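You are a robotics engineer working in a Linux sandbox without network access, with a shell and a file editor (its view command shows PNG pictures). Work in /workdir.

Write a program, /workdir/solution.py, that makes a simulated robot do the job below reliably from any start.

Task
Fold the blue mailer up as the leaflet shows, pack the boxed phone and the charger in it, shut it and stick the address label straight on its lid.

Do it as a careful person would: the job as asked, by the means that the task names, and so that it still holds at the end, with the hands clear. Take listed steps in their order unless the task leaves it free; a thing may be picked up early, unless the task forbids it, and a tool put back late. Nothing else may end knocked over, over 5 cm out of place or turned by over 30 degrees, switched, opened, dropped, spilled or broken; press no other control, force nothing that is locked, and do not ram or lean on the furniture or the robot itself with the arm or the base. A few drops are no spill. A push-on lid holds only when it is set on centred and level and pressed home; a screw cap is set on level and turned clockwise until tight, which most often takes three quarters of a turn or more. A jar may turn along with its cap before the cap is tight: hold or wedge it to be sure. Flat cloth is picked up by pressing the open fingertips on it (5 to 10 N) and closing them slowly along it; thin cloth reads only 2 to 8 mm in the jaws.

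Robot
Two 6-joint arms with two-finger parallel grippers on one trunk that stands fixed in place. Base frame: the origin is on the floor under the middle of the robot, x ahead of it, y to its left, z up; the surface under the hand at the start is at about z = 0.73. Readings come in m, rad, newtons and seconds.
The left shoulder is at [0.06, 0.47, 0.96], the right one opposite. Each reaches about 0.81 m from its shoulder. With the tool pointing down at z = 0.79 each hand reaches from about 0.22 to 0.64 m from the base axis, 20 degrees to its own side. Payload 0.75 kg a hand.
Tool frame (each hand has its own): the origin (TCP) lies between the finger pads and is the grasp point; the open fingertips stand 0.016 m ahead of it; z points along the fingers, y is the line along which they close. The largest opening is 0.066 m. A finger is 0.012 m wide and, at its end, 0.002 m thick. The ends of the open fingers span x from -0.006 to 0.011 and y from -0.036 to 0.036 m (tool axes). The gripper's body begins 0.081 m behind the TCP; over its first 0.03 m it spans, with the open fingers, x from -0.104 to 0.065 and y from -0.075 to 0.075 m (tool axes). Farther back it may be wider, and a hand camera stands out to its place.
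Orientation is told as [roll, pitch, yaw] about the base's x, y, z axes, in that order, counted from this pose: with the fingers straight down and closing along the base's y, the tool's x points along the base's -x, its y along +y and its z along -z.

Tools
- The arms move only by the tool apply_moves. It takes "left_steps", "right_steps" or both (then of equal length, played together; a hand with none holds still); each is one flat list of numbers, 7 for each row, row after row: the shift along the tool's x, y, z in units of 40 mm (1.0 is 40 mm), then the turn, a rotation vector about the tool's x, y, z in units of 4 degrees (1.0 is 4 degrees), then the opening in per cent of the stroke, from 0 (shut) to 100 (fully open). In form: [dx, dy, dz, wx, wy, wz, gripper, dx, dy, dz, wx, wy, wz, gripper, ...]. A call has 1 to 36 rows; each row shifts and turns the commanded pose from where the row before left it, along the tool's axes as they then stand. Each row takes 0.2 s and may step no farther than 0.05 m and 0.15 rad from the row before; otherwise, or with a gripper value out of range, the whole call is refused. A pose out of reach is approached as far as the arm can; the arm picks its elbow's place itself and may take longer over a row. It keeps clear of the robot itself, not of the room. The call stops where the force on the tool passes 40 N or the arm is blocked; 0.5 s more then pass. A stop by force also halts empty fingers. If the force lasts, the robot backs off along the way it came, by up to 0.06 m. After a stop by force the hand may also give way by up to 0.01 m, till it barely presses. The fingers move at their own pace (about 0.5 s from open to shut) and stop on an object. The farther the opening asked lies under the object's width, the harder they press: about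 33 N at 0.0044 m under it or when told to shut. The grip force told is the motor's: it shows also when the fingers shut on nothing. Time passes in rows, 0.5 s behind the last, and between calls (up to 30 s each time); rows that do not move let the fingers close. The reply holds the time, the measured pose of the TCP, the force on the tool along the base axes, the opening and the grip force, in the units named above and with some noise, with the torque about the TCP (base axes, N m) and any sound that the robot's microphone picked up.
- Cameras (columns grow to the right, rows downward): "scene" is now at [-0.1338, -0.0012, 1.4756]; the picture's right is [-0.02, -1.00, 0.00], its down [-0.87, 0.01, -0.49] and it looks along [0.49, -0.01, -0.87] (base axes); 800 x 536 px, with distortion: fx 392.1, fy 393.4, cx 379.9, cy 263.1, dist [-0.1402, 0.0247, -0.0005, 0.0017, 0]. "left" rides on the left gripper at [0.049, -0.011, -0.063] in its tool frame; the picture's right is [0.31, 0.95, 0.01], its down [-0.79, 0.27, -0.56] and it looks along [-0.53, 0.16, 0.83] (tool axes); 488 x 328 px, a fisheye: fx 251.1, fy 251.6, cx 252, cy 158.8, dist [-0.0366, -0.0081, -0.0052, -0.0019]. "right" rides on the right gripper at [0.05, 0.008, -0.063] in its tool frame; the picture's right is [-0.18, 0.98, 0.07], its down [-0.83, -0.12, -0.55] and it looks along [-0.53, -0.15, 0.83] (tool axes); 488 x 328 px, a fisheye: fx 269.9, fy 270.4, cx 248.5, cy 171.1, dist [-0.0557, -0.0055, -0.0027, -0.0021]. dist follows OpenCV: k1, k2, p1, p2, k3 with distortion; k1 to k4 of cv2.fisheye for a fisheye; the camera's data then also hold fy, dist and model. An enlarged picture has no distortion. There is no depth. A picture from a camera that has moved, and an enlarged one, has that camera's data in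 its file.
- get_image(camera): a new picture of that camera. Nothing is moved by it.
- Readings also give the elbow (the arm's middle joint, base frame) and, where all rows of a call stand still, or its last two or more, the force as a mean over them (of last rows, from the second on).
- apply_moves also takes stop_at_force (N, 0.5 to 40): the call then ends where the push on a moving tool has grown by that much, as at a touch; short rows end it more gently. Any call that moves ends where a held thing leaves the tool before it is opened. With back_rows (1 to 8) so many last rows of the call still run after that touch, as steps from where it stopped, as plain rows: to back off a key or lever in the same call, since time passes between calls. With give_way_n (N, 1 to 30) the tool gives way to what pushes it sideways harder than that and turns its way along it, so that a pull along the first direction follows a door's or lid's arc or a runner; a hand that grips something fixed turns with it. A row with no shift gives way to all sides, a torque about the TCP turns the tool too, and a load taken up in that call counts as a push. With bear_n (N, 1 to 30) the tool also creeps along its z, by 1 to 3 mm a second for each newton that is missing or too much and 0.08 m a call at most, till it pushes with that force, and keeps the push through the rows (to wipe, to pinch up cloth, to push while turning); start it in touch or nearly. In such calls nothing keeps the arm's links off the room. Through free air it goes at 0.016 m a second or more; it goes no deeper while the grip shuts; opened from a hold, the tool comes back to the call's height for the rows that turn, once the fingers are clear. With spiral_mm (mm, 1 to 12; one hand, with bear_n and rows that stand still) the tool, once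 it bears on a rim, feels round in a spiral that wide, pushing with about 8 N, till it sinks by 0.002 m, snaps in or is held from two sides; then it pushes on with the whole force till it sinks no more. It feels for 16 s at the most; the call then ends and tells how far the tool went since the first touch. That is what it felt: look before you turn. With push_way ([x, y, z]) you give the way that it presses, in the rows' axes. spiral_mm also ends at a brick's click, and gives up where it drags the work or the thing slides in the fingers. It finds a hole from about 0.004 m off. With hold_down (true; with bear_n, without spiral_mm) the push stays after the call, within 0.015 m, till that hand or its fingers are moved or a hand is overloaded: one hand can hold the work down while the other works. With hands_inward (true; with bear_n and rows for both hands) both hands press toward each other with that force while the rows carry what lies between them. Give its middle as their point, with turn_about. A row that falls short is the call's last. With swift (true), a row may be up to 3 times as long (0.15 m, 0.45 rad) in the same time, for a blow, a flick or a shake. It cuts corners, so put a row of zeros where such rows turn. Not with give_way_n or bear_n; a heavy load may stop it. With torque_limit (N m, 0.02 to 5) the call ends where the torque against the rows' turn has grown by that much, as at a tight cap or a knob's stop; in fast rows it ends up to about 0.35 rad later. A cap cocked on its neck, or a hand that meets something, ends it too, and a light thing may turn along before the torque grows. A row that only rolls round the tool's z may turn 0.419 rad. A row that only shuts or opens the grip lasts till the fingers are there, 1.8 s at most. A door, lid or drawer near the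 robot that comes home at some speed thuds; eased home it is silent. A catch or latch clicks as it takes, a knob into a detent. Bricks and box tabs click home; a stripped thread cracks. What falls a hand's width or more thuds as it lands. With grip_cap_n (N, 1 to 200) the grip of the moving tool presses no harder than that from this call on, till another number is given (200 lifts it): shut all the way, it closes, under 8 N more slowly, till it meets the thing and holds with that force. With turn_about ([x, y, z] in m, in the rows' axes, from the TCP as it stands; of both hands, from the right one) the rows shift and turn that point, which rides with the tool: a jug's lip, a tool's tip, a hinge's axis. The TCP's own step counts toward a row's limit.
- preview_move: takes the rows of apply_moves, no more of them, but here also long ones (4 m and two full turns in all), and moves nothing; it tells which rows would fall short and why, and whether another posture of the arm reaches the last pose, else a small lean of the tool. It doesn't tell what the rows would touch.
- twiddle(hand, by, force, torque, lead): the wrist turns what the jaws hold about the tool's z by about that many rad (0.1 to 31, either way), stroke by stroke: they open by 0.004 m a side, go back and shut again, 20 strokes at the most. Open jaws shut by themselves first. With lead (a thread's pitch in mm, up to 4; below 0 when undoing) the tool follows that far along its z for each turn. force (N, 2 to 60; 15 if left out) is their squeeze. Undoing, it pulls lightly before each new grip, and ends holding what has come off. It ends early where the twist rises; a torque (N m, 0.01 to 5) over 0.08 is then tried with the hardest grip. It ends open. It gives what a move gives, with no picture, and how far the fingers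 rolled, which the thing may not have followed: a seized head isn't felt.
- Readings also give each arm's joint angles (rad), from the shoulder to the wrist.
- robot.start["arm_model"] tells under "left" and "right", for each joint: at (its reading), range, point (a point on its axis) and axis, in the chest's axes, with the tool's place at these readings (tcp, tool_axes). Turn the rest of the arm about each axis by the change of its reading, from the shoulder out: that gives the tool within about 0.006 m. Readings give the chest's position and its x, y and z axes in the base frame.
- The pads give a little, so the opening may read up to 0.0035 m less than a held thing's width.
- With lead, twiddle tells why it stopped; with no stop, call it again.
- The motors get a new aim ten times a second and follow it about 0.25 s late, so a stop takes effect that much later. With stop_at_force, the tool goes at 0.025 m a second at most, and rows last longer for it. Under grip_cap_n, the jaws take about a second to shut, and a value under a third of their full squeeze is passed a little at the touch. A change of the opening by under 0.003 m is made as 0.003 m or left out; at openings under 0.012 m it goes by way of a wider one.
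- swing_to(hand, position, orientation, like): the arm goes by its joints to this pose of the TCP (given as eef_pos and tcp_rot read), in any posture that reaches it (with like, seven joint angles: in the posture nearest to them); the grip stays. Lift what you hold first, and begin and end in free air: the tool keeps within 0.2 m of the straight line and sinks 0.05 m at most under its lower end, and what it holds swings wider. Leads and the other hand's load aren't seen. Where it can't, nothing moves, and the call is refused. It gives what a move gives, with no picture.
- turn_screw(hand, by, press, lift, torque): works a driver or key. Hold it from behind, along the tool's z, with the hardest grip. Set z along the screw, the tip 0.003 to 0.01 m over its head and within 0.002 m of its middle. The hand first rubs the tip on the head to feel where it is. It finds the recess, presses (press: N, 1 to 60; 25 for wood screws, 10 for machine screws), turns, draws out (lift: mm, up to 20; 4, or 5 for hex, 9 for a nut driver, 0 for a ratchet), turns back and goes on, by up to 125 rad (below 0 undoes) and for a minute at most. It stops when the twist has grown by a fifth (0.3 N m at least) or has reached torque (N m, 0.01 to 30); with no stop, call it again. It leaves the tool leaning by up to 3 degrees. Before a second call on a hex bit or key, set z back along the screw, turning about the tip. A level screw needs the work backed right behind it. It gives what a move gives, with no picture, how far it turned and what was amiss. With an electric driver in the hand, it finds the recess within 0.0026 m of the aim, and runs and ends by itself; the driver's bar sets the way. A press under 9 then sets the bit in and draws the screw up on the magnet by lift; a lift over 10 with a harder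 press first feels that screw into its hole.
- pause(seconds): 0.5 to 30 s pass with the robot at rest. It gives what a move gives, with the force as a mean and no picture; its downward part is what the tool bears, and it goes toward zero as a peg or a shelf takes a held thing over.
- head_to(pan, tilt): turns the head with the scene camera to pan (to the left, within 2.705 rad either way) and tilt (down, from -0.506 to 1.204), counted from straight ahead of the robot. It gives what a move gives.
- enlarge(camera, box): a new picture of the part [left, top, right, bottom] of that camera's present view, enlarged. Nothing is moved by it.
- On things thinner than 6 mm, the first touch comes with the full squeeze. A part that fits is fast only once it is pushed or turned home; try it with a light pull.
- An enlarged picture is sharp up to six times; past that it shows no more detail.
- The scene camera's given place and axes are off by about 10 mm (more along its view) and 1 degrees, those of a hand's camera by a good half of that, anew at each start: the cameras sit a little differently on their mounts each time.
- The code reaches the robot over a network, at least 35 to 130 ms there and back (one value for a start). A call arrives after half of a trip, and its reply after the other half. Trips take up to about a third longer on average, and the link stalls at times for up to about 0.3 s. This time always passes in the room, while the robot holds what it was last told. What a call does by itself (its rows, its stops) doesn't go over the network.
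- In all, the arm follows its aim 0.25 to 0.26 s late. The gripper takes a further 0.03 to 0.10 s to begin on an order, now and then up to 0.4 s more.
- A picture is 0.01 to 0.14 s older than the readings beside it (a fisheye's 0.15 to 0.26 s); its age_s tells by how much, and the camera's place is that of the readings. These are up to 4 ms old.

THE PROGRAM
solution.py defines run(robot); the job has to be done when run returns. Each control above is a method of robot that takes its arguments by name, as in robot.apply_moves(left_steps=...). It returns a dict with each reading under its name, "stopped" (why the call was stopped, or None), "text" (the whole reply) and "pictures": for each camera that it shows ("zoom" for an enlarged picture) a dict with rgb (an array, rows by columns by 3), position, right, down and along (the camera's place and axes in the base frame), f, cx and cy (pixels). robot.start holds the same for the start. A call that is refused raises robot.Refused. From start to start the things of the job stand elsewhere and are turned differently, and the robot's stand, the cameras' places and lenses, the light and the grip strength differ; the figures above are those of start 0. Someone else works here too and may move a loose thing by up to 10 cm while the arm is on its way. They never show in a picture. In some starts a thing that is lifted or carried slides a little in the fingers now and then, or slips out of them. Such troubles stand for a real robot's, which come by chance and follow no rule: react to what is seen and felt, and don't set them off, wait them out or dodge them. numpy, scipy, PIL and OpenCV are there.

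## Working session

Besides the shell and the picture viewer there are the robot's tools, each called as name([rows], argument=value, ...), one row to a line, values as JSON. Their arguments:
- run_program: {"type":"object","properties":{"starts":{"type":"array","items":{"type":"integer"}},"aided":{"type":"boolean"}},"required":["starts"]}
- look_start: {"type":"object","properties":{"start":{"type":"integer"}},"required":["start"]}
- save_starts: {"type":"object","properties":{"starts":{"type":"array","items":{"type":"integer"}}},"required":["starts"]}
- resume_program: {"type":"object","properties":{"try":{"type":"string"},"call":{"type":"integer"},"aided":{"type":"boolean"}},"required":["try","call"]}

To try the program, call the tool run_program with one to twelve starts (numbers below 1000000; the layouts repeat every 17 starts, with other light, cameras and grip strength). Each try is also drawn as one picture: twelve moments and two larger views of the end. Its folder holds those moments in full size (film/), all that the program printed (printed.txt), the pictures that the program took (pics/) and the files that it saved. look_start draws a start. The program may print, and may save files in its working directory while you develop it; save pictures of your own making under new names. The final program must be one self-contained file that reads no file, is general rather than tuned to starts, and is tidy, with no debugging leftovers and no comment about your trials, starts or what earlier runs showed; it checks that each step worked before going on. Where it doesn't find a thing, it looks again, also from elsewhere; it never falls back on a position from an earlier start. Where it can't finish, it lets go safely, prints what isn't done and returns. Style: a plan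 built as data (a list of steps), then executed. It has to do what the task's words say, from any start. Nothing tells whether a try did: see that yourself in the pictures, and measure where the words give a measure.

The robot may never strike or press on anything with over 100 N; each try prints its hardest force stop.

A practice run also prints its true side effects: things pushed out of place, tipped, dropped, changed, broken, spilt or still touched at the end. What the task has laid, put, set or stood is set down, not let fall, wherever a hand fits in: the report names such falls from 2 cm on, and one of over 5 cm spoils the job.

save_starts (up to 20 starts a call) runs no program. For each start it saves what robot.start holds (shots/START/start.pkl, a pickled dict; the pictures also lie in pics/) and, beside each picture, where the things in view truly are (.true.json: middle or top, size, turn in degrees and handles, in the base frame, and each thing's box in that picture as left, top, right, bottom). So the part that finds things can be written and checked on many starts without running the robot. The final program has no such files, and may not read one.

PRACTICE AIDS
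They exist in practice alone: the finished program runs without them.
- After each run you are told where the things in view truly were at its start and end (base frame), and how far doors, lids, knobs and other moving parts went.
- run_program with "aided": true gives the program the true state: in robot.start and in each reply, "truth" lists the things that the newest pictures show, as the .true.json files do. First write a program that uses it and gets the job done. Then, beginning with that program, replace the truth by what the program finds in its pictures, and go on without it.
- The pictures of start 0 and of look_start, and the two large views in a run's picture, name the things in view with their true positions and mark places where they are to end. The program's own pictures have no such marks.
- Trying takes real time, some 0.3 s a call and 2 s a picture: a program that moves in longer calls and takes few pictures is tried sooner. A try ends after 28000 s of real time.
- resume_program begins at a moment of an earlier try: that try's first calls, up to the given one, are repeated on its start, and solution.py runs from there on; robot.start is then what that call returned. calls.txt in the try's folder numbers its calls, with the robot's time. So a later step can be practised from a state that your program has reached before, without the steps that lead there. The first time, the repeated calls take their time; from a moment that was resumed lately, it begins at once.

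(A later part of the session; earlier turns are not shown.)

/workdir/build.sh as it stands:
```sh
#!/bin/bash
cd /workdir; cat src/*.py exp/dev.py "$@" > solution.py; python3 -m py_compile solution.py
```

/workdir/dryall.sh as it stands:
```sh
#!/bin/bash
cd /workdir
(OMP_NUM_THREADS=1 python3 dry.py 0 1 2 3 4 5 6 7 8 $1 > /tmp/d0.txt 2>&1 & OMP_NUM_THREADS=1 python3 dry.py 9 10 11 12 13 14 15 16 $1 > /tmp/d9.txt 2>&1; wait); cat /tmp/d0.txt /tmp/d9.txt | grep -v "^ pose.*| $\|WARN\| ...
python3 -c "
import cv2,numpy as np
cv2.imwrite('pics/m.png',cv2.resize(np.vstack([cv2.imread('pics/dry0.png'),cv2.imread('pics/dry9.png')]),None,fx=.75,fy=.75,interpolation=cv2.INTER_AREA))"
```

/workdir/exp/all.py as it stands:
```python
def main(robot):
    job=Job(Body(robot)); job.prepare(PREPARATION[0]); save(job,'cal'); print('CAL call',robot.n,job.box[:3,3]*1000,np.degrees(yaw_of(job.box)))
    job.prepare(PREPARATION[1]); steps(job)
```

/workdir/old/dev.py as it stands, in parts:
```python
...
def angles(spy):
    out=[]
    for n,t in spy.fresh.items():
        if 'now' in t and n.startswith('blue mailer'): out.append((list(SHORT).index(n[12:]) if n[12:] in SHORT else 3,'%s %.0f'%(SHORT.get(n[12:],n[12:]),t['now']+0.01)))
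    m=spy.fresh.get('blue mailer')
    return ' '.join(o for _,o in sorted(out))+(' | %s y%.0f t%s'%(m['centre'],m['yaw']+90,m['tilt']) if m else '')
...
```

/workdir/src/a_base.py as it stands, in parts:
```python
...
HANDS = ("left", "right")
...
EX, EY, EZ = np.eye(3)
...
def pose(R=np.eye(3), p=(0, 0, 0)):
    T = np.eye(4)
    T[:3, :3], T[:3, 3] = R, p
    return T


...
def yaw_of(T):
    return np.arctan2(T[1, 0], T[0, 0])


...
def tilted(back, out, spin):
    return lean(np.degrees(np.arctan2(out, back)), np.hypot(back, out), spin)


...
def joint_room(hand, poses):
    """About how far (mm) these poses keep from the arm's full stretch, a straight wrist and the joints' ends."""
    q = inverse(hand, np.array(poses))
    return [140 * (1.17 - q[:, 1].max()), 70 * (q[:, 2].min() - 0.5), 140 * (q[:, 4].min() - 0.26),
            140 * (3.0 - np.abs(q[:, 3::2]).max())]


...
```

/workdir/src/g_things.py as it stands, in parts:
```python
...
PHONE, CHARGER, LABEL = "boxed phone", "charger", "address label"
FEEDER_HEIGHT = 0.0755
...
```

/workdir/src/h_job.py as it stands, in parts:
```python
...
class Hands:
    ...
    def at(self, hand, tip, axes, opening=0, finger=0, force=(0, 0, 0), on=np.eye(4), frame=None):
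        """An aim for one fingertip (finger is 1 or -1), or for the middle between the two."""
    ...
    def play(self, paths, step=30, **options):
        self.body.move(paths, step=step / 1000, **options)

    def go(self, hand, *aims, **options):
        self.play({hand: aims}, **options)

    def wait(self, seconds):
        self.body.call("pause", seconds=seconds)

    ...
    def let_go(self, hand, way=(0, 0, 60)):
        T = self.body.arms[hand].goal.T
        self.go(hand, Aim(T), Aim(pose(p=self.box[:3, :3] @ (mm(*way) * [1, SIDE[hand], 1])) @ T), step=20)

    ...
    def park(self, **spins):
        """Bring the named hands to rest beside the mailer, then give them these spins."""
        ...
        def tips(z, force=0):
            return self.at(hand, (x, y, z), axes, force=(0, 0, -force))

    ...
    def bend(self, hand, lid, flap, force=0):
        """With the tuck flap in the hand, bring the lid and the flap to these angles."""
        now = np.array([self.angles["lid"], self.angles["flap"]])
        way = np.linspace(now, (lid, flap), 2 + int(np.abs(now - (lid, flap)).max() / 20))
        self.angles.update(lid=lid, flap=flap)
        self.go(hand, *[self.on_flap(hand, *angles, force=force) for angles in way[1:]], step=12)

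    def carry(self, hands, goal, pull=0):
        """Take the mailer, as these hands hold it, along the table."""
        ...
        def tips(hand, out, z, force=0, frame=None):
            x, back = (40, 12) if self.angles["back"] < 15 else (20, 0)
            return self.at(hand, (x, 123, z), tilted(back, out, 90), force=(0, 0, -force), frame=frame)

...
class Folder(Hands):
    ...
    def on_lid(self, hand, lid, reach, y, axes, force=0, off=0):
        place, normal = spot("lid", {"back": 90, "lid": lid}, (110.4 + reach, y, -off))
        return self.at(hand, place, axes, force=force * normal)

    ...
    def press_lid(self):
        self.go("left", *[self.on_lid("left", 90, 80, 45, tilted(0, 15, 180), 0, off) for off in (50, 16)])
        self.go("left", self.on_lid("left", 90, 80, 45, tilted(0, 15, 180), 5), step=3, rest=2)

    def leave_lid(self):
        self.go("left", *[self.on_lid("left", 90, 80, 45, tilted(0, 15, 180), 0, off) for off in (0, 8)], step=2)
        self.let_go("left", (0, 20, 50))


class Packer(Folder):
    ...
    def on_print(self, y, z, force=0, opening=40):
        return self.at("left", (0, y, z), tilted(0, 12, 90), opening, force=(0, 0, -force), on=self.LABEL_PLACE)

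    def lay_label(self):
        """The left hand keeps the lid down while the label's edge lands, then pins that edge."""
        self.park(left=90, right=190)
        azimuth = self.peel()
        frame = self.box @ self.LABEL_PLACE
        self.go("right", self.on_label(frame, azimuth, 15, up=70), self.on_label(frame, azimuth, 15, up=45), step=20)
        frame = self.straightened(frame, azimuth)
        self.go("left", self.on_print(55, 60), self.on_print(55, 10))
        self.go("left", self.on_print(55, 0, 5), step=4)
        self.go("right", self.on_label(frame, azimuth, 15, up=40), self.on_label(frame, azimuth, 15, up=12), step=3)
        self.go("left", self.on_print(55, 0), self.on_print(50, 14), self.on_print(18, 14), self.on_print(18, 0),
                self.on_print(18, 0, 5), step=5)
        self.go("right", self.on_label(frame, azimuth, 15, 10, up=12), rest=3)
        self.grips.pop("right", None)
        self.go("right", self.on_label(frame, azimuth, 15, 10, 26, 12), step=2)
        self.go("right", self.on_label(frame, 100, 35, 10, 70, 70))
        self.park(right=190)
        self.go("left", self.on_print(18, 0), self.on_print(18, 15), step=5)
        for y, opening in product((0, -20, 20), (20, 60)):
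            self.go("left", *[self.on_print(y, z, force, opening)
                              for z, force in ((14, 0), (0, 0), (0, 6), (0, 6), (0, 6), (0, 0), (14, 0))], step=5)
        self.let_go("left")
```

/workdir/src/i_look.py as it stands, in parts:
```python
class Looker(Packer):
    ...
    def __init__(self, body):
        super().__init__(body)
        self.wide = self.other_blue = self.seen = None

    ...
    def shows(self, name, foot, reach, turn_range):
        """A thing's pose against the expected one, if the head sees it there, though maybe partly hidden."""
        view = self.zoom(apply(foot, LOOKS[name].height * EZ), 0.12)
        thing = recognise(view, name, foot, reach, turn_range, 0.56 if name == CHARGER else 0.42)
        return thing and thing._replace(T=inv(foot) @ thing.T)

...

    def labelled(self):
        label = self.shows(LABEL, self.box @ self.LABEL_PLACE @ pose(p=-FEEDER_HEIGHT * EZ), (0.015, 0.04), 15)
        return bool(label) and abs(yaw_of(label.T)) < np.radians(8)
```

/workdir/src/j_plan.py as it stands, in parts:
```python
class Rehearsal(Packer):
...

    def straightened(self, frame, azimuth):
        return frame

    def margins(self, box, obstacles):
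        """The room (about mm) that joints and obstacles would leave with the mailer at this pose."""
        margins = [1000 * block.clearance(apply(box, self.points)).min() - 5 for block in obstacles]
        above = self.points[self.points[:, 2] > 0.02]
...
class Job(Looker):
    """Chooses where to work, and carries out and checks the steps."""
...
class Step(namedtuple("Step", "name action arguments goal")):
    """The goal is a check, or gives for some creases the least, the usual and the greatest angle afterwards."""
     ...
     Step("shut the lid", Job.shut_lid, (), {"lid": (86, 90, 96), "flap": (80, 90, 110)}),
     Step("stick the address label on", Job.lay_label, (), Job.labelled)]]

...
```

```bash
cd /workdir && cat src/f_track.py src/g_things.py
```

```text
# Following the mailer in the scene camera's pictures

def crease_range(name):
    ranges = {"ear": (-25, 135), "inner": (-15, 183), "outer": (-1, 93), "lid": (-70, 93), "wing": (-30, 130),
              "flap": (-30, 130)}
    return ranges.get(name.split()[-1], (-1, 120))


CREASES = [name for name in PANELS if name != "floor" and not name.endswith("top")]


def panel_at(points):
    """The number of the panel at places of the flat blank, -1 for none."""
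    cells = np.clip(np.round(points[..., :2] * 2000 + 600), 0, 1199).astype(int)
    return PANEL_MAP[cells[..., 1], cells[..., 0]]


def panel_rims():
    """A map of the panels, and points round each panel with its number and the way out of it."""
    panel_map, rows = np.full((1200, 1200), -1, np.int16), []
    for number, (*_, corners) in enumerate(PANELS.values()):
        cv2.fillPoly(panel_map, [np.round(corners * 2000 + 600).astype(np.int32)], number)
        sense = np.sign(cv2.contourArea(np.float32(corners), oriented=True))
        for a, b in zip(corners, np.roll(corners, -1, 0)):
            n = max(1, round(np.linalg.norm(b - a) / 0.005))
            rows += [(number, [*a + (b - a) * (i + 0.5) / n, CARD / 2], sense * np.cross([*unit(b - a), 0], EZ))
                     for i in range(n)]
    return panel_map, *map(np.array, zip(*rows))


PANEL_MAP, EDGE_PANEL, EDGE, EDGE_OUT = panel_rims()
EDGE_IS_CUT = (panel_at(EDGE + 0.001 * EDGE_OUT) < 0) & (np.abs(EDGE[:, 0]) > 0.056)


def distance_to(mask):
    return cv2.distanceTransform(np.uint8(mask == 0), cv2.DIST_L2, cv2.DIST_MASK_PRECISE)


def lookup(image, pixels):
    return ndimage.map_coordinates(image, pixels.T[::-1], order=1, mode="nearest")


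def mailer_state(box, angles):
    """The mailer's x and y in mm, then its turn and the creases in degrees."""
    return np.r_[1000 * box[:2, 3], np.degrees(yaw_of(box)), [angles[name] for name in CREASES]]


class Shape:
    """The mailer in one state, as a camera would see it."""

    def __init__(self, state, table, view):
        self.view, self.angles = view, dict(zip(CREASES, state[3:]))
        poses = {"floor": flat_pose(*state[:2] / 1000, table, np.radians(state[2]))}
        for name, (parent, pivot, axis, _) in list(PANELS.items())[1:]:
            R = rotv(axis * np.radians(crease_angle(name, self.angles)))
            poses[name] = poses[parent] @ pose(R, pivot - R @ pivot)
        self.poses = np.array(list(poses.values()))
        self.eyes = np.einsum("pij,pi->pj", self.poses[:, :3, :3], view.T[:3, 3] - self.poses[:, :3, 3])
        self.facing = np.sign(self.eyes[:, 2] - CARD / 2) * CARD / 2

    def edge_points(self, chosen, on_face=False):
        T, lift = self.poses[EDGE_PANEL[chosen]], on_face * self.facing[EDGE_PANEL[chosen], None] * EZ
        return np.einsum("nij,nj->ni", T[:, :3, :3], EDGE[chosen] + lift) + T[:, :3, 3]

    def silhouette(self, scale=1):
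        image = np.zeros(self.view.size[::-1] // scale, np.uint8)
        faces = [corners @ T[:3, :2].T + T[:3, 2] * (CARD / 2 + z) + T[:3, 3]
                 for (*_, corners), T, z in zip(PANELS.values(), self.poses, self.facing)]
        pixels = np.round(((self.view.project(np.vstack(faces)) + 0.5) / scale - 0.5) * 16).astype(np.int32)
        for face in np.split(pixels, np.cumsum([len(face) for face in faces[:-1]])):
            cv2.fillPoly(image, [face], 1, shift=4)
        return image

    def outline(self):
        """The edge points that lie on the silhouette's border."""
        inner = cv2.erode(cv2.dilate(self.silhouette(), disc(6)), disc(8))
        return np.flatnonzero(lookup(np.float32(inner), self.view.project(self.edge_points(slice(None), True))) < 0.5)

    def cuts(self):
        """The points of cut edges that face the camera with no panel in between."""
        sight = self.eyes[EDGE_PANEL] - EDGE
        chosen = np.flatnonzero(EDGE_IS_CUT & ((sight * EDGE_OUT).sum(1) > 0.3 * np.linalg.norm(sight, axis=1)))
        local = (self.edge_points(chosen) - self.poses[:, None, :3, 3]) @ self.poses[:, :3, :3]
        sight = self.eyes[:, None] - local
        share = (CARD / 2 - local[..., 2:]) / sight[..., 2:]
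        hidden = (share[..., 0] > 0.003) & (panel_at(local + share * sight) == np.arange(len(PANELS))[:, None])
        return chosen[~hidden.any(0)]


class Tracker:
    """Fits the mailer's state to the blue in one picture and to the thin brown lines of its cut edges."""

    def __init__(self, view, table, hidden, other_blue):
        self.view, self.table = view, table
        blue, level = np.uint8(blue_mask(view.rgb)), blueness(cv2.GaussianBlur(view.rgb, (0, 0), 1))
        past_halfway = 2 * level > cv2.dilate(level, disc(4)) + cv2.erode(level, disc(4))
        blue = cv2.erode(blue, disc(2)) | cv2.dilate(blue, disc(2)) & past_halfway
        card = cv2.morphologyEx(cv2.morphologyEx(blue, cv2.MORPH_CLOSE, disc(6)), cv2.MORPH_OPEN, disc(2))
        dark = np.uint8(view.rgb.max(2) < 0.55 * np.median(view.rgb[..., 2][card > 0]))
        enclosed = ndimage.binary_fill_holes(card | cv2.morphologyEx(dark, cv2.MORPH_OPEN, disc(4)) & ~hidden)
        hidden = (hidden | enclosed) & (card == 0)
        unknown = np.pad((hidden | other_blue & (card > 0))[1:-1, 1:-1], 1, constant_values=True)
        self.card = np.float32(2.0 * card - 1) * ~unknown
        self.clear = distance_to(unknown)
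        self.to_outline = cv2.GaussianBlur(distance_to(card) - distance_to(1 - card) + card - 0.5, (0, 0), 1)
        warmth = cv2.GaussianBlur(view.rgb[..., 0] - 0.8 * view.rgb[..., 2], (0, 0), 1.5)
        lines = (cv2.morphologyEx(warmth, cv2.MORPH_TOPHAT, disc(7)) > 12) & (warmth > 0) & (self.to_outline < -2)
        self.to_cut = cv2.GaussianBlur(distance_to(lines) - distance_to(~lines), (0, 0), 1.5) + 2.5
        self.cut = (np.exp(-(self.to_cut / 6) ** 2) - 0.4) * (self.to_outline < -4) * (self.clear > 3)
        self.coarse = cv2.resize(self.card, tuple(view.size // 2), interpolation=cv2.INTER_AREA)

    def shape(self, state):
        return Shape(state, self.table, self.view)

    def score(self, state):
        shape = self.shape(state)
        cuts = self.view.project(shape.edge_points(shape.cuts()))
        return 4 * np.vdot(self.coarse, np.float32(shape.silhouette(2))) + 100 * lookup(self.cut, cuts).sum()

    def search(self, state):
        """The state with the mailer pushed and turned to where its silhouette fits best."""
        card = np.pad(cv2.resize(self.card, tuple(self.view.size // 4), interpolation=cv2.INTER_AREA), 50)
        middle, trials = np.array([*state[:2] / 1000, self.table]), [state]
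        for yaw in range(-32, 33, 4):
            trial = state + yaw * np.eye(len(state))[2]
            fit = cv2.matchTemplate(card, np.float32(self.shape(trial).silhouette(4)), cv2.TM_CCORR)
            shift = 4 * (np.array(cv2.minMaxLoc(fit)[3]) - 50)
            trial[:2] = 1000 * self.view.on_plane(self.view.project(middle) + shift, self.table)[0, :2]
            trials.append(trial)
        return max(trials, key=self.score)

    def scan(self, state, name, expected, trust):
        """The state with one crease at the angle that fits best; a tie goes to the expected angle."""
        i = 3 + CREASES.index(name)
        trials = [np.r_[state[:i], angle, state[i + 1:]] for angle in (state[i], *span(*crease_range(name), 5))]
        return max(trials, key=lambda trial: self.score(trial) - trust * np.log1p(abs(trial[i] - expected[i]) / 5))

    def refine(self, state, expected, spread, tolerances):
        def errors(x):
            shape = self.shape(x)
            off = np.r_[lookup(self.to_outline, self.view.project(shape.edge_points(outline, True))),
                        lookup(self.to_cut, self.view.project(shape.edge_points(cuts)))]
            return np.r_[off / np.hypot(1, off / tolerance), 3 * (x - expected) / spread]

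        low, high = np.array([(-np.inf, np.inf)] * 3 + [crease_range(name) for name in CREASES]).T
        for tolerance in tolerances:
            shape = self.shape(state)
            outline, cuts = shape.outline(), shape.cuts()
            pixels = self.view.project(shape.edge_points(outline, True))
            outline = outline[lookup(self.clear, pixels) > 2 + np.abs(lookup(self.to_outline, pixels))]
            cuts = np.setdiff1d(cuts[lookup(self.cut, self.view.project(shape.edge_points(cuts))) != 0], outline)
            state = least_squares(errors, np.clip(state, low + 0.1, high - 0.1), bounds=(low, high), max_nfev=8).x
        return state

    def fit(self, before, expected, changed):
        """Begin at the expected state; if that doesn't explain the picture, also as if the last step had failed."""
        spread = np.array([20, 20, 8] + [25 if name in changed else 5 if abs(angle) > 5 else 1.5
                                         for name, angle in zip(CREASES, expected[3:])])
        fits = []
        for share, moved in product((1, 0, 0.5), (True, False)):
            state = np.r_[expected[:3], (before + share * (expected - before))[3:]]
            state = self.search(state) if moved else state
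            for names, tolerances in ((changed, (8, 4)), (CREASES, (5, 2.5, 1.5))):
                for name in names:
                    state = self.scan(state, name, expected, 30 if name in changed else 200)
                state = self.refine(state, expected, np.hypot(spread, state - expected), tolerances)
            fits.append(state)
            if self.misfit(state) < 0.008:
                break
        return max(fits, key=self.score)

    def misfit(self, state):
        """The share of the card that a state doesn't account for."""
        wrong = np.uint8(self.card * (2.0 * self.shape(state).silhouette() - 1) < 0)
        return cv2.morphologyEx(wrong, cv2.MORPH_OPEN, disc(3)).sum() / max(1, (self.card > 0).sum())


# The phone, the charger and the label's feeder

PHONE, CHARGER, LABEL = "boxed phone", "charger", "address label"
FEEDER_HEIGHT = 0.0755


class Block(namedtuple("Block", "T size")):
    """An upright cuboid; T is the pose of the middle of its top, with x along its length."""

    def clearance(self, points):
        inside = apply(inv(self.T), points)
        return np.maximum((np.abs(inside[..., :2]) - self.size[:2] / 2).max(-1), inside[..., 2])

    def points(self):
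        return apply(self.T, wireframe(cuboid((-500, 500), (-500, 500), (-1000, 0)) * self.size))


def feeder_of(label):
    return Block(label.T @ pose(p=mm(45, 0, 0)), mm(118, 120, 75))


PLATFORM = Block(pose(p=(-0.31, 0, 0.833)), np.array([1.0, 2.0, 0.1]))
PLATFORM_EDGE = cuboid((100, 192), (-550, 550), (833,))
BACKDROP = Block(pose(p=(1.1, 0, 1.1)), np.array([1.0, 2.0, 0.4]))

# A thing's usual size, the height of the outline that it shows and that outline's size, and its least contrast.
Look = namedtuple("Look", "size height outline contrast")
LOOKS = {PHONE: Look(mm(132, 56, 17), 0.017, mm(132, 56), 0.06),
         CHARGER: Look(mm(57, 41, 17), 0.0085, mm(62, 46), 0.4),
         LABEL: Look(mm(76, 56, 0), FEEDER_HEIGHT, mm(76, 56), 0.4)}


def standing_out(name, rgb):
    """A picture in which the thing is lighter than what lies round it."""
    red, green, blue = np.moveaxis(np.log(cv2.GaussianBlur(rgb, (0, 0), 0.7) + 10), -1, 0)
    if name == PHONE:
        return (green + blue) / 2 + np.clip(2 * (np.minimum(green, blue) - red) - 0.1, 0, 0.4)
    if name == CHARGER:
        return -np.where(blue_mask(rgb), np.percentile(blue, 70), np.maximum(red, blue))
    return red


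def find_outline(view, name, T, reach, turns):
    """The best place for a thing's outline in the plane of T, within reach of it, and how well its four sides show."""
    look, cell = LOOKS[name], 0.002
    light, (a, b) = standing_out(name, view.rgb), np.round(look.outline / 2 / cell).astype(int)
    band = 3 if name == CHARGER else 1
    half = np.hypot(*reach) + look.outline[0] / 2 + 0.02
    grid = np.stack([*np.meshgrid(*[np.arange(-half, half, cell)] * 2, [0], indexing="ij")], -1)[:, :, 0]
    best = (-np.inf, T)
    for yaw in np.radians(turns):
        places = grid @ rot_z(yaw).T
        pixels = view.project(apply(T, places))
        top, seen = sample(light, pixels), view.inside(pixels) & (sample(np.uint8(view.hidden), pixels) == 0)
        sides = []
        for (axis, far, length), s in product(((0, a, (2 * b - 3, 1)), (1, b, (1, 2 * a - 3))), (1, -1)):
            step = np.tanh((np.roll(top, s * band, axis) - np.roll(top, -s * (band + 1), axis)) / look.contrast)
            sides.append(np.roll(cv2.blur(step * seen, length), -s * far, axis))
        score = np.where((np.abs(places[..., :2]) <= reach).all(-1), 0.75 * np.mean(sides, 0) + 0.25 * np.min(sides, 0), -1)
        if score.max() > best[0]:
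            best = (score.max(), T @ pose(rot_z(yaw), places.reshape(-1, 3)[score.argmax()]))
    return best[::-1]


def fit_outline(view, name, T, outline):
    """The exact pose and size of an outline that lies near T, and the share of it that shows."""
    light, steps = standing_out(name, view.rgb), np.arange(-8, 8.01, 0.25)
    normals = np.repeat([EX, -EX, EY, -EY], [10, 10, 20, 20], 0)
    along = np.cross(EZ, normals) * np.concatenate([np.linspace(-0.8, 0.8, n) for n in (10, 10, 20, 20)])[:, None]
    size = 1000 * np.array([*outline, 0])
    for width in (5, 2.5):
        rim = (normals + along) * size / 2
        pixels = view.project(apply(T, (rim[:, None] + steps[:, None] * normals[:, None]) / 1000))
        fall = -8 * ndimage.gaussian_filter1d(sample(light, pixels), 2, axis=1, order=1) / LOOKS[name].contrast
        weighted = np.log1p(np.maximum(fall, 0)) / (1 + 0.3 * (steps / width) ** 2)
        good = (weighted.max(1) > 0.25) & view.inside(pixels).all(1)
        terms = np.column_stack([normals[:, :2], np.cross(rim, normals)[:, 2] / 50, np.abs(normals[:, :2]) / 2])[good]
        fit = least_squares(lambda x: np.r_[terms @ x - steps[weighted.argmax(1)][good], 0.02 * x[:3],
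                                            np.tile(0.2 * (x[3:] + size[:2] - 1000 * outline), 6)],
                            np.zeros(5), loss="soft_l1" if width > 3 else "cauchy", f_scale=0.5)
        T, size = T @ flat_pose(*fit.x[:2] / 1000, 0, fit.x[2] / 50), size + [*fit.x[3:], 0]
    return T, size[:2] / 1000, (np.abs(fit.fun[:good.sum()]) < 1).sum() / len(good)


def recognise(view, name, foot, reach, turn_range, least=0.6):
    """A thing as a block, if it shows within reach of the pose that its foot should have."""
    look = LOOKS[name]
    T, score = find_outline(view, name, foot @ pose(p=look.height * EZ), reach, span(-turn_range, turn_range, 3))
    T, outline, share = fit_outline(view, name, T, look.outline)
    inside = view.project(apply(T, cuboid(*[range(-300, 301, 100)] * 2, (0,)) * [*outline, 0]))
    if min(score, share) < least or lookup(np.float32(blue_mask(view.rgb)), inside).mean() > 0.35:
        return None
    return Block(T @ pose(p=max(0, look.size[2] - look.height) * EZ), look.size)
```

```bash
cd /workdir && cat ed && cat brief.sh log.sh last.sh && cat exp/truth.py | head -30 && ls runs | tail -20
```

```text
#!/bin/bash
cd /workdir; (echo "from sub import sub"; cat) | python3 -
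#!/bin/bash
# brief.sh RUN : troubles, repeats, stops
cd /workdir; for d in runs/$1*; do echo "== $d"; awk '/^STEP/{s=$2} /SEE/{n[s]++; m=substr($4,2)+0; if(m>0.025) print "  ["s"] "$0} !/^#/&&!/^STEP/&&!/heard: click/&&!/^CAL/{print "  ["s"] "$0} /REC.* NO/{print "  ["s"] "$0}' $d/out.txt | cut -c1-${2:-190}; done
#!/bin/bash
# log.sh RUN from to : trace lines between calls
cd /workdir; awk -v a=$2 -v b=$3 '/^#/{n=substr($1,2)+0} n>=a&&n<=b' runs/$1/out.txt | grep -v "^#[0-9]* park |$" | cut -c1-${4:-170}
#!/bin/bash
cd /workdir; d=$(ls -dt runs/* | head -1); echo $d; cat $d/out.txt | cut -c1-${1:-230}
def hands_now(job): return {h:(job.body.where(h),job.body.reply[h+'_grip_width']) for h in HANDS}
def true_thing(job,name):
    t=job.body.robot.truth[name]; s=np.array(t['size'])
    if name==LABEL: return Block(flat_pose(*t['centre'][:2],job.box[2,3]+FEEDER_HEIGHT,np.radians(t['yaw']+90)),mm(76,56,0))
    return Block(flat_pose(*t['centre'][:2],job.box[2,3]+s[2],np.radians(t['yaw'])),s)
def _tracker(job,_f=Looker.tracker):
    t=_f(job); fit=t.fit
    def f(before,expected,changed):
        x=fit(before,expected,changed); r=job.body.robot; B,A=true_state(job); a=dict(zip(CREASES,x[3:]))
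        dump(dict(view=small(t.view),box=job.box,angles=dict(job.angles),before=before,names=changed,B=B,A=A,hands=hands_now(job),unknown=np.packbits(t.card==0)),'see_%03d.pkl'%r.n)
        print('#%d SEE t%d m%.3f box(%.0f %.0f y%.1f)'%(r.n,job.body.reply['t'],t.misfit(x),*x[:3]),'' if B is None else 'err(%s %.1f)'%(ints(x[:2]-1000*B[:2,3]),x[2]-np.degrees(yaw_of(B))),
              ' '.join('%s%.0f'%(SHORT[n],a[n])+('/%.0f'%A[n] if n in A else '') for i,n in enumerate(CREASES) if n in changed or abs(x[3+i]-before[3+i])>3 or abs(a[n]-A.get(n,a[n]))>4),'|',changes(r))
        return x
    t.fit=f; return t
Looker.tracker=_tracker
_rec=recognise; _fo=find_outline; _fi=fit_outline; LAST={}
def find_outline(*a): r=_fo(*a); LAST['s']=r[1]; return r
def fit_outline(*a): r=_fi(*a); LAST['f']=r; return r
def recognise(view,name,*a):
    b=_rec(view,name,*a); r=LAST['robot']; T,sz,sh=LAST['f']; t=r.truth.get(name)
    dump(dict(view=small(view),name=name,args=a,truth=t),'rec_%03d.pkl'%r.n)
    print('#%d REC'%r.n,name[:5],view.camera,'yes' if b else 'NO','s%.2f sh%.2f'%(LAST['s'],sh),ints(T[:2,3]*1000),'y%.1f'%np.degrees(yaw_of(T)),
          'err(%s %.1f)'%(ints((T[:2,3]-t['centre'][:2])*1000),np.degrees(wrap(2*(yaw_of(T)-np.radians(t['yaw']+90*(name==LABEL))))/2)) if t else '','|',changes(r))
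    return b
_init=Spy.__init__
def _i(s,robot): _init(s,robot); LAST['robot']=s
Spy.__init__=_i
070_start0
070_start10
070_start13
070_start14
070_start15
070_start5
071_start1
071_start11
071_start12
071_start14
071_start16
071_start2
071_start3
071_start4
071_start6
071_start7
071_start8
071_start9
072_start8
073_start11
```

```bash
cd /workdir && ./log.sh 071_start7 355 425 170
```

```text
#355 REC charg scene yes s0.90 sh1.00 362 -8 y88.9 err(-2 7 -0.1) | 
STEP 18 fold the tuck flap call 355 t 969
#356 hold_side R[-9 -90 19] e[-1 0 -1] F[-3 -4 2] g26.3 |
#357 hold_side R[-8 -89 19] e[0 1 -1] F[-1 0 19] g8.3 |
#358 move_mailer R[-16 -9 18] e[1 -3 -2] F[1 -4 14] g8.3 | box(359 60 729 y0 t0) ph(359 60 739 y89 t0) ch(359 62 756 y89 t0)
#360 SEE t983 m0.001 box(358 66 y-0.0) err(-2 6 0.3) rfe85/90 rw-0/7 | 
#361 release R[-9 -85 21] e[1 1 1] F[0 -2 -2] g20.3 | rt93
#362 release R[-25 -84 89] e[0 3 0] F[3 5 -3] g20.3 |
#363 park | B89
#365 hold_flap L[125 59 173] e[5 2 0] F[-6 2 2] g36.7 |
#366 hold_flap L[126 58 173] e[5 1 0] F[-5 2 2] g1.9 | L-34 T5
#367 bend L[55 59 195] e[5 2 3] F[5 -1 5] g1.8 | B91 L-6 T9
#369 bend L[29 58 131] e[-1 1 -4] F[-3 1 6] g1.9 | L-3 T139 lw-10 box(360 62 729 y-2 t0) ph(360 62 739 y88 t0) ch(360 63 756 y87 t0)
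#371 bend L[23 58 166] e[4 1 -2] F[3 -1 1] g1.9 | L-7 T83 lw-3 box(361 61 729 y0 t0) ph(361 61 739 y90 t0) ch(361 63 756 y89 t0)
#372 SEE t1028 m0.000 box(359 68 y-0.1) err(-1 7 -0.1) L-0/-7 T80/83 lfe94/89 rw9/7 | 
STEP 19 fold the right wing call 372 t 1028
#373 bend L[22 57 167] e[2 0 -1] F[-3 -1 3] g1.9 |
#374 fold_wing R[68 -124 114] e[0 1 -1] F[-3 -3 2] g0.0 |
#375 fold_wing R[31 -47 114] e[1 0 -1] F[-3 -5 3] g0.0 | L-8 rw151 box(360 64 729 y0 t0) ph(359 64 739 y90 t0) ch(360 66 756 y89 t0)
#377 fold_wing R[8 -121 126] e[1 2 -1] F[3 4 -3] g0.0 | rw87
#379 SEE t1050 m0.000 box(358 72 y-0.1) err(-2 8 -0.0) B87/91 L-0/-8 lfe94/89 rw87/87 | 
STEP 20 fold the left wing call 379 t 1050
#381 hold_flap R[19 -55 164] e[0 2 -2] F[-4 -4 3] g19.8 | rw105
#382 hold_flap R[21 -54 167] e[2 3 1] F[-2 -4 5] g1.9 | T86 rw87
#383 release L[28 56 171] e[6 2 3] F[0 0 -3] g20.0 | T88
#384 release L[16 124 171] e[3 1 1] F[3 -1 -4] g20.0 |
#385 bend R[21 -54 164] e[1 3 -4] F[3 3 10] g2.6 | T90
#386 fold_wing L[79 124 114] e[3 2 -1] F[1 1 2] g0.0 |
#387 fold_wing L[35 51 114] e[5 3 -1] F[-5 3 3] g0.0 | L-10 lw154
#389 fold_wing L[9 124 128] e[2 2 1] F[3 -1 -4] g0.0 | lw90
#391 SEE t1083 m0.002 box(357 71 y0.1) err(-2 7 0.0) B86/91 L0/-10 T86/90 lw89/90 rfe84/90 | 
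STEP 21 shut the lid call 391 t 1083
#393 hold_flap L[21 59 161] e[3 2 -1] F[-4 2 4] g19.0 | lw105
#394 hold_flap L[22 58 162] e[3 1 0] F[-4 4 6] g2.0 | T93 lw90 box(358 64 729 y0 t0) ch(358 65 756 y89 t0)
#395 release R[25 -55 169] e[2 2 2] F[1 -1 -2] g20.2 | B89 L-8
#396 release R[13 -124 169] e[0 2 -1] F[3 3 -4] g20.2 | box(360 63 729 y-1 t0) ch(360 65 756 y88 t0)
#398 bend L[-47 58 110] e[2 1 3] F[-3 0 7] g1.9 | F90 B91 L37 T91 box(358 64 729 y0 t0) ch(358 66 756 y89 t0)
#399 shut_lid R[22 -3 101] e[0 1 0] F[7 6 -2] g0.0 |
#400 shut_lid R[21 -2 98] e[5 2 2] F[4 1 5] g0.0 | T89
#401 release L[-47 58 108] e[1 1 0] F[-2 2 4] g15.7 | L43 T83 lw92 box(357 63 729 y-2 t0) ph(356 63 739 y88 t0)
#402 release L[-53 128 104] e[2 2 1] F[1 -1 1] g15.8 | L20 lw86 box(329 68 729 y-9 t0) ph(328 68 739 y81 t0) ch(329 69 756 y80 t0)
#403 shut_lid R[10 -3 85] e[-3 1 -8] F[3 1 2] g0.0 | box(324 68 729 y-9 t0) ph(324 68 739 y81 t0) ch(324 70 756 y80 t0)
#404 shut_lid L[-69 2 115] e[3 2 0] F[-2 5 1] g0.0 | L9 T87 box(319 64 729 y-8 t0) ph(318 64 739 y82 t0) ch(320 66 756 y81 t0)
#405 shut_lid L[-36 3 80] e[5 3 0] F[-5 4 1] g0.0 | L-3 T139 box(314 71 729 y-18 t0) ph(314 72 739 y72 t0) ch(316 73 756 y71 t0)
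#406 shut_lid L[-40 4 71] e[7 4 1] F[0 0 4] g0.0 R[8 -6 75] e[2 -2 -8] F[4 0 1] g0.0 | L4 T142
#407 shut_lid L[-65 63 135] e[0 3 0] F[-1 -1 -3] g0.0 | L6 T84 box(310 72 729 y-17 t0) ph(310 73 739 y73 t0) ch(311 74 756 y72 t0)
#408 shut_lid R[2 -5 60] e[0 -1 -8] F[3 1 2] g0.0 | box(307 73 729 y-17 t0) ph(307 74 739 y73 t0) ch(309 75 756 y72 t0)
#409 press_lid L[-27 46 79] e[1 1 2] F[-2 2 7] g0.0 | B89 L-3 T148 lw73 box(307 75 729 y-24 t0) ph(308 77 739 y66 t0) ch(309 78 756 y65 t0)
#410 press_lid L[-28 49 58] e[1 4 -4] F[-1 0 3] g0.0 | L3 lt86 li93 lw77 box(311 85 729 y-39 t0) ph(313 86 739 y51 t0) ch(315 86 756 y50 t0)
#411 shut_lid R[3 -3 78] e[0 1 -2] F[4 3 -4] g0.0 |
#412 let_go R[5 -22 117] e[0 1 -2] F[5 5 -3] g0.0 |
#415 leave_lid L[-26 46 71] e[3 1 2] F[-1 1 -3] g0.0 | T117 box(325 76 729 y-46 t0) ph(326 77 739 y44 t0) ch(329 77 756 y43 t0)
#416 let_go L[-24 67 121] e[3 2 1] F[4 -3 -1] g0.0 | T89
#418 SEE t1154 m0.001 box(324 83 y-45.9) err(-1 7 -0.2) L5/3 T92/89 lfe94/89 lw79/77 rfe93 | 
#419 SEE t1154 m0.000 box(324 83 y-45.8) err(-1 7 -0.1) B89/89 L4/3 T93/89 lfe94/89 lw79/77 | 
#422 hold_flap L[13 59 157] e[0 2 1] F[4 4 -3] g17.8 | lw100 ph(327 75 739 y43 t0) ch(329 75 756 y42 t0)
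#423 hold_flap L[13 58 156] e[1 1 1] F[5 3 0] g1.8 | T94 lw90 box(326 74 730 y-47 t1)
```

```bash
cd /workdir && ./ed <<'EOF'
sub('h','''        def tips(*places):
            return {hand: [self.at(hand, (0, y, z), tilted(0, 38, 120), 40, force=(0, -force, 0)) for y, z, force in places]
                    for hand in HANDS}

        self.park(left=120, right=120)
        self.play(tips((130, 90, 0), (122, 28, 0)), step=20)
        self.play(tips((102, 28, 0), (102, 28, 5)), step=5)
        self.carry(HANDS, goal)
        self.play(tips((102, 28, 0), (122, 28, 0), (130, 90, 0)), step=10)
''','''        def tips(hand, back, y, z, force=0, frame=None):
            return self.at(hand, (0, y, z), tilted(back, 44, 90), 50, force=(0, -force, 0), frame=frame)

        def room(hand, back):
            return min(8, *joint_room(hand, [tips(hand, back, 120, z, 0, T).T for T in (self.box, goal) for z in (28, 90)]))

        def both(*places):
            return {hand: [tips(hand, back, *place) for place in places] for hand, back in leans}

        leans = [(hand, max((0, 10, 20), key=lambda back: room(hand, back))) for hand in HANDS]
        self.park(left=90, right=90)
        self.play(both((140, 90), (122, 28)), step=20)
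        self.play(both((99, 28), (99, 28, 5)), step=5)
        self.carry(HANDS, goal)
        self.play(both((99, 28), (122, 28), (140, 90)), step=10)
''')
sub('j','''            if self.angles["flap"] > 45:
                return
''','')
sub('j','"back": (38, 50, 100)','"back": (44, 50, 100)')
sub('h','self.on_lid("right", lid, 50, 4, tilted(20, 54, 175), force, off)','self.on_lid("right", lid, 66, 4, tilted(20, 54, 175), force, off)')
sub('h','self.bend("left", 48, 78)','self.bend("left", 52, 72)')
sub('h','self.bend("left", 0, 138, 6)','self.bend("left", 0, 126, 6)')
sub('h','''self.on_print(50, 14), self.on_print(18, 14), self.on_print(18, 0),
                self.on_print(18, 0, 5), step=5)''','''self.on_print(50, 14), self.on_print(10, 14), self.on_print(10, 0),
                self.on_print(10, 0, 5), step=5)''')
sub('h','self.go("left", self.on_print(18, 0), self.on_print(18, 15), step=5)','self.go("left", self.on_print(10, 0), self.on_print(10, 15), step=5)')
sub('h','product((0, -20, 20), (20, 60))','product((0, -20, 20), (18, 54))')
sub('i','self.go(hand, *path, rest=2)','self.go(hand, *path, rest=2, grip={hand: path[0].opening})')
EOF
cat lib.py | head -20; python3 dry.py 0 v 2>&1 | sed -n '/fold the tuck flap/,$p' | cut -c1-200
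```

```text
import glob,pickle,json,sys
for _f in sorted(glob.glob('/workdir/src/*.py')): exec(compile(open(_f).read(),_f,'exec'))
exec(open('/workdir/exp/dev.py').read())
def shot(s):
    r=pickle.load(open(f'/workdir/shots/{s}/start.pkl','rb')); T={}
    for c in ('scene','left','right'):
        for t in json.load(open(f'/workdir/shots/{s}/pics/000_{c}.true.json'))['things']: T[t['name']]=t
    return r,T
def pic(path):
    d=json.load(open(path[:-4]+'.json')); d['rgb']=cv2.imread(path)[...,::-1]; return View(d)
fold the tuck flap 822
 pose fold the tuck flap 356 51 0 | Rq5:13
  hold_side<move_mailer:109 r fing -5(rf2/right outer)
  hold_flap<fold_flap:161 l fing -4(lf2/flap)
  bend<fold_flap:170 l body -0(lroot1/left wing)
  bend<fold_flap:170 l body 5(lroot1/left wing)
fold the right wing 875
fold the left wing 896
  hold_flap<fold_wing:159 r fing 2(rf2/right wing)
  hold_flap<fold_wing:161 r fing -4(rf1/flap)
shut the lid 928
  hold_flap<shut_lid:159 l fing 2(lf1/left wing)
  hold_flap<shut_lid:161 l fing -4(lf2/flap)
  shut_lid<carry_out:502 r fing 1(rf2/lid)
  shut_lid<carry_out:503 r body 7(rroot2/lid)
  shut_lid<carry_out:507 r body 8(rroot2/lid)
stick the address label on 998
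  lay_label<carry_out:634 r body 4(rroot2/right top)
  lay_label<carry_out:637 r fing -2(rf2/lid) body 1(rroot2/right outer)
  lay_label<carry_out:639 r body 2(rroot2/right outer)
 t 1071 cpu 46
```

```bash
cd /workdir && ./ed <<'EOF'
sub('h','''                              for z, force in ((14, 0), (0, 0), (0, 6), (0, 6), (0, 6), (0, 0), (14, 0))], step=5)
        self.let_go("left")
''','''                              for z, force in ((14, 0), (0, 0), (0, 6), (0, 6), (0, 6), (0, 0), (14, 0))], step=5)
        self.let_go("left")

    def press_home(self):
        self.park(left=180)
        self.press_lid()
        self.wait(4)
        self.label_when_shut = self.label_on_lid()
        self.leave_lid()
''')
sub('i','''    def labelled(self):
        label = self.shows(LABEL, self.box @ self.LABEL_PLACE @ pose(p=-FEEDER_HEIGHT * EZ), (0.015, 0.04), 15)
        return bool(label) and abs(yaw_of(label.T)) < np.radians(8)
''','''    def label_on_lid(self):
        return self.shows(LABEL, self.box @ self.LABEL_PLACE @ pose(p=-FEEDER_HEIGHT * EZ), (0.015, 0.04), 15)

    def labelled(self):
        label = self.label_on_lid()
        return bool(label) and abs(yaw_of(label.T)) < np.radians(8)

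    def stays_shut(self):
        """A lid that rises would carry the label away from where it showed under the pressing hand."""
        before, now = self.label_when_shut, self.label_on_lid()
        return bool(before and now) and abs(now.T[0, 3] - before.T[0, 3]) < 0.0015
''')
sub('i','self.wide = self.other_blue = self.seen = None','self.wide = self.other_blue = self.seen = self.label_when_shut = None')
sub('j','''    def straightened(self, frame, azimuth):
        return frame
''','''    def straightened(self, frame, azimuth):
        return frame

    def label_on_lid(self):
        return None
''')
sub('j','''     Step("stick the address label on", Job.lay_label, (), Job.labelled)]]''','''     Step("stick the address label on", Job.lay_label, (), Job.labelled),
     Step("press the lid home", Job.press_home, (), Job.stays_shut)]]''')
EOF
time ./dryall.sh
```

```text
START 0 [0.317, -0.063, 0.732] 3.0
 slide boxed phone 491 310 -> 510 329
 slide charger 275 250 -> 291 346
 pose fold the tuck flap 356 51 0 | Rq5:13
START 1 [0.324, -0.037, 0.734] -4.0
 slide boxed phone 376 360 -> 487 392
 slide charger 252 317 -> 287 351
 pose fold the tuck flap 356 71 0 | feed12 Rq5:11
START 2 [0.351, -0.075, 0.733] -15.0
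 slide boxed phone 491 336 -> 526 354
 slide charger 285 322 -> 285 343
 pose fold the tuck flap 356 49 0 | Rq5:14
START 3 [0.335, 0.025, 0.737] -10.0
 slide charger 375 340 -> 358 391
 pose crease the right side  360 101 -5 | feed11 Rq2:14
  <lambda><peel:63 r plat 2(rrail)
START 4 [0.355, -0.042, 0.727] 2.0
 slide charger 445 217 -> 556 217
 pose fold the tuck flap 356 65 0 | Rq5:11
START 5 [0.294, 0.073, 0.732] -33.0
 slide boxed phone 427 455 -> 361 455
 pose lift the edge of the f 356 115 -4 | label9 feed11 plat6 Lq5:5 Rq2:13
  pinch_wing<fold_back:143 l  q46 2.95
 pose crease the right side  356 20 -14 | label14 feed7 Rq5:13
 pose fold the tuck flap 360 126 1 | back7 feed10 Rq5:10
START 6 [0.334, -0.061, 0.733] 8.0
 slide charger 329 318 -> 293 318
 slide boxed phone 446 217 -> 510 312
  release<fold_back:58 l boxed phone 2(ld405)
START 7 [0.326, -0.028, 0.729] -4.0
 slide boxed phone 388 404 -> 307 404
 slide charger 545 122 -> 545 248
 pose fold the tuck flap 356 84 0 | Rq5:8
START 8 [0.338, 0.002, 0.728] 7.0
 slide charger 511 278 -> 511 299
 pose fold the tuck flap 356 79 0 | Rq5:9
START 9 [0.308, 0.054, 0.722] 1.0
 slide charger 469 295 -> 501 361
 slide boxed phone 595 256 -> 574 256
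 slide charger 501 361 -> 501 397
 slide boxed phone 574 256 -> 574 292
 pose lift the edge of the f 365 69 -1 | plat13
 pose fold the tuck flap 350 -30 0 | plat12
START 10 [0.269, 0.019, 0.732] -7.0
 slide charger 249 373 -> 329 421
 slide boxed phone 464 291 -> 512 402
 pose lift the edge of the f 365 115 -1 | feed1 plat13 Lq5:6 Rq2:6
  release<fold_back:58 l boxed phone 2(ld405)
  fold_ear<fold_back_ear:348 r address label 4(rd405)
 pose crease the right side  369 66 -7 | label1 feed1
 pose fold the tuck flap 356 124 1 | back11 feed12 Rq5:9
START 11 [0.313, 0.065, 0.732] -12.0
 slide charger 279 327 -> 296 392
 slide boxed phone 541 259 -> 541 370
 pose lift the edge of the f 369 101 0 | feed10 Lq5:11 Rq2:11
 pose crease the right side  350 95 -10 | feed6 Lq5:10 Rq5:13
 pose fold the tuck flap 356 91 0 | feed11 Rq5:8
START 12 [0.347, -0.018, 0.736] -3.0
 slide boxed phone 425 431 -> 491 431
 pose fold the tuck flap 356 100 0 | Rq5:8
START 13 [0.332, -0.087, 0.721] -6.0
 slide charger 255 265 -> 289 315
 slide boxed phone 525 77 -> 525 308
START 14 [0.358, 0.063, 0.735] -36.0
 slide boxed phone 635 186 -> 586 251
START 15 [0.374, -0.041, 0.73] 12.0
 slide charger 257 358 -> 293 340
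 slide boxed phone 522 192 -> 522 333
START 16 [0.358, -0.077, 0.733] 11.0
 slide charger 360 291 -> 344 372
 slide boxed phone 467 248 -> 498 404
 pose fold the tuck flap 356 71 0 | Rq5:10
real	6m37.669s
user	12m23.122s
sys	0m1.338s
```

```bash
cd /workdir && grep -h "pose" /tmp/d0.txt /tmp/d9.txt | cut -c1-28 | sort | uniq -c; ./build.sh exp/truth.py exp/all.py; rm -rf old/src_074; cp -r src old/src_074
```

```text
      9  pose bend the lid back 369 
      1  pose bend the lid back 375 
      2  pose bend the lid back 379 
      3  pose bend the lid back 381 
      2  pose bend the lid back 389 
     17  pose crease the left side w
     17  pose crease the right side 
      1  pose fold the tuck flap 350
      1  pose fold the tuck flap 354
     14  pose fold the tuck flap 356
      1  pose fold the tuck flap 360
     16  pose lift the edge of a win
     17  pose lift the edge of the f
```

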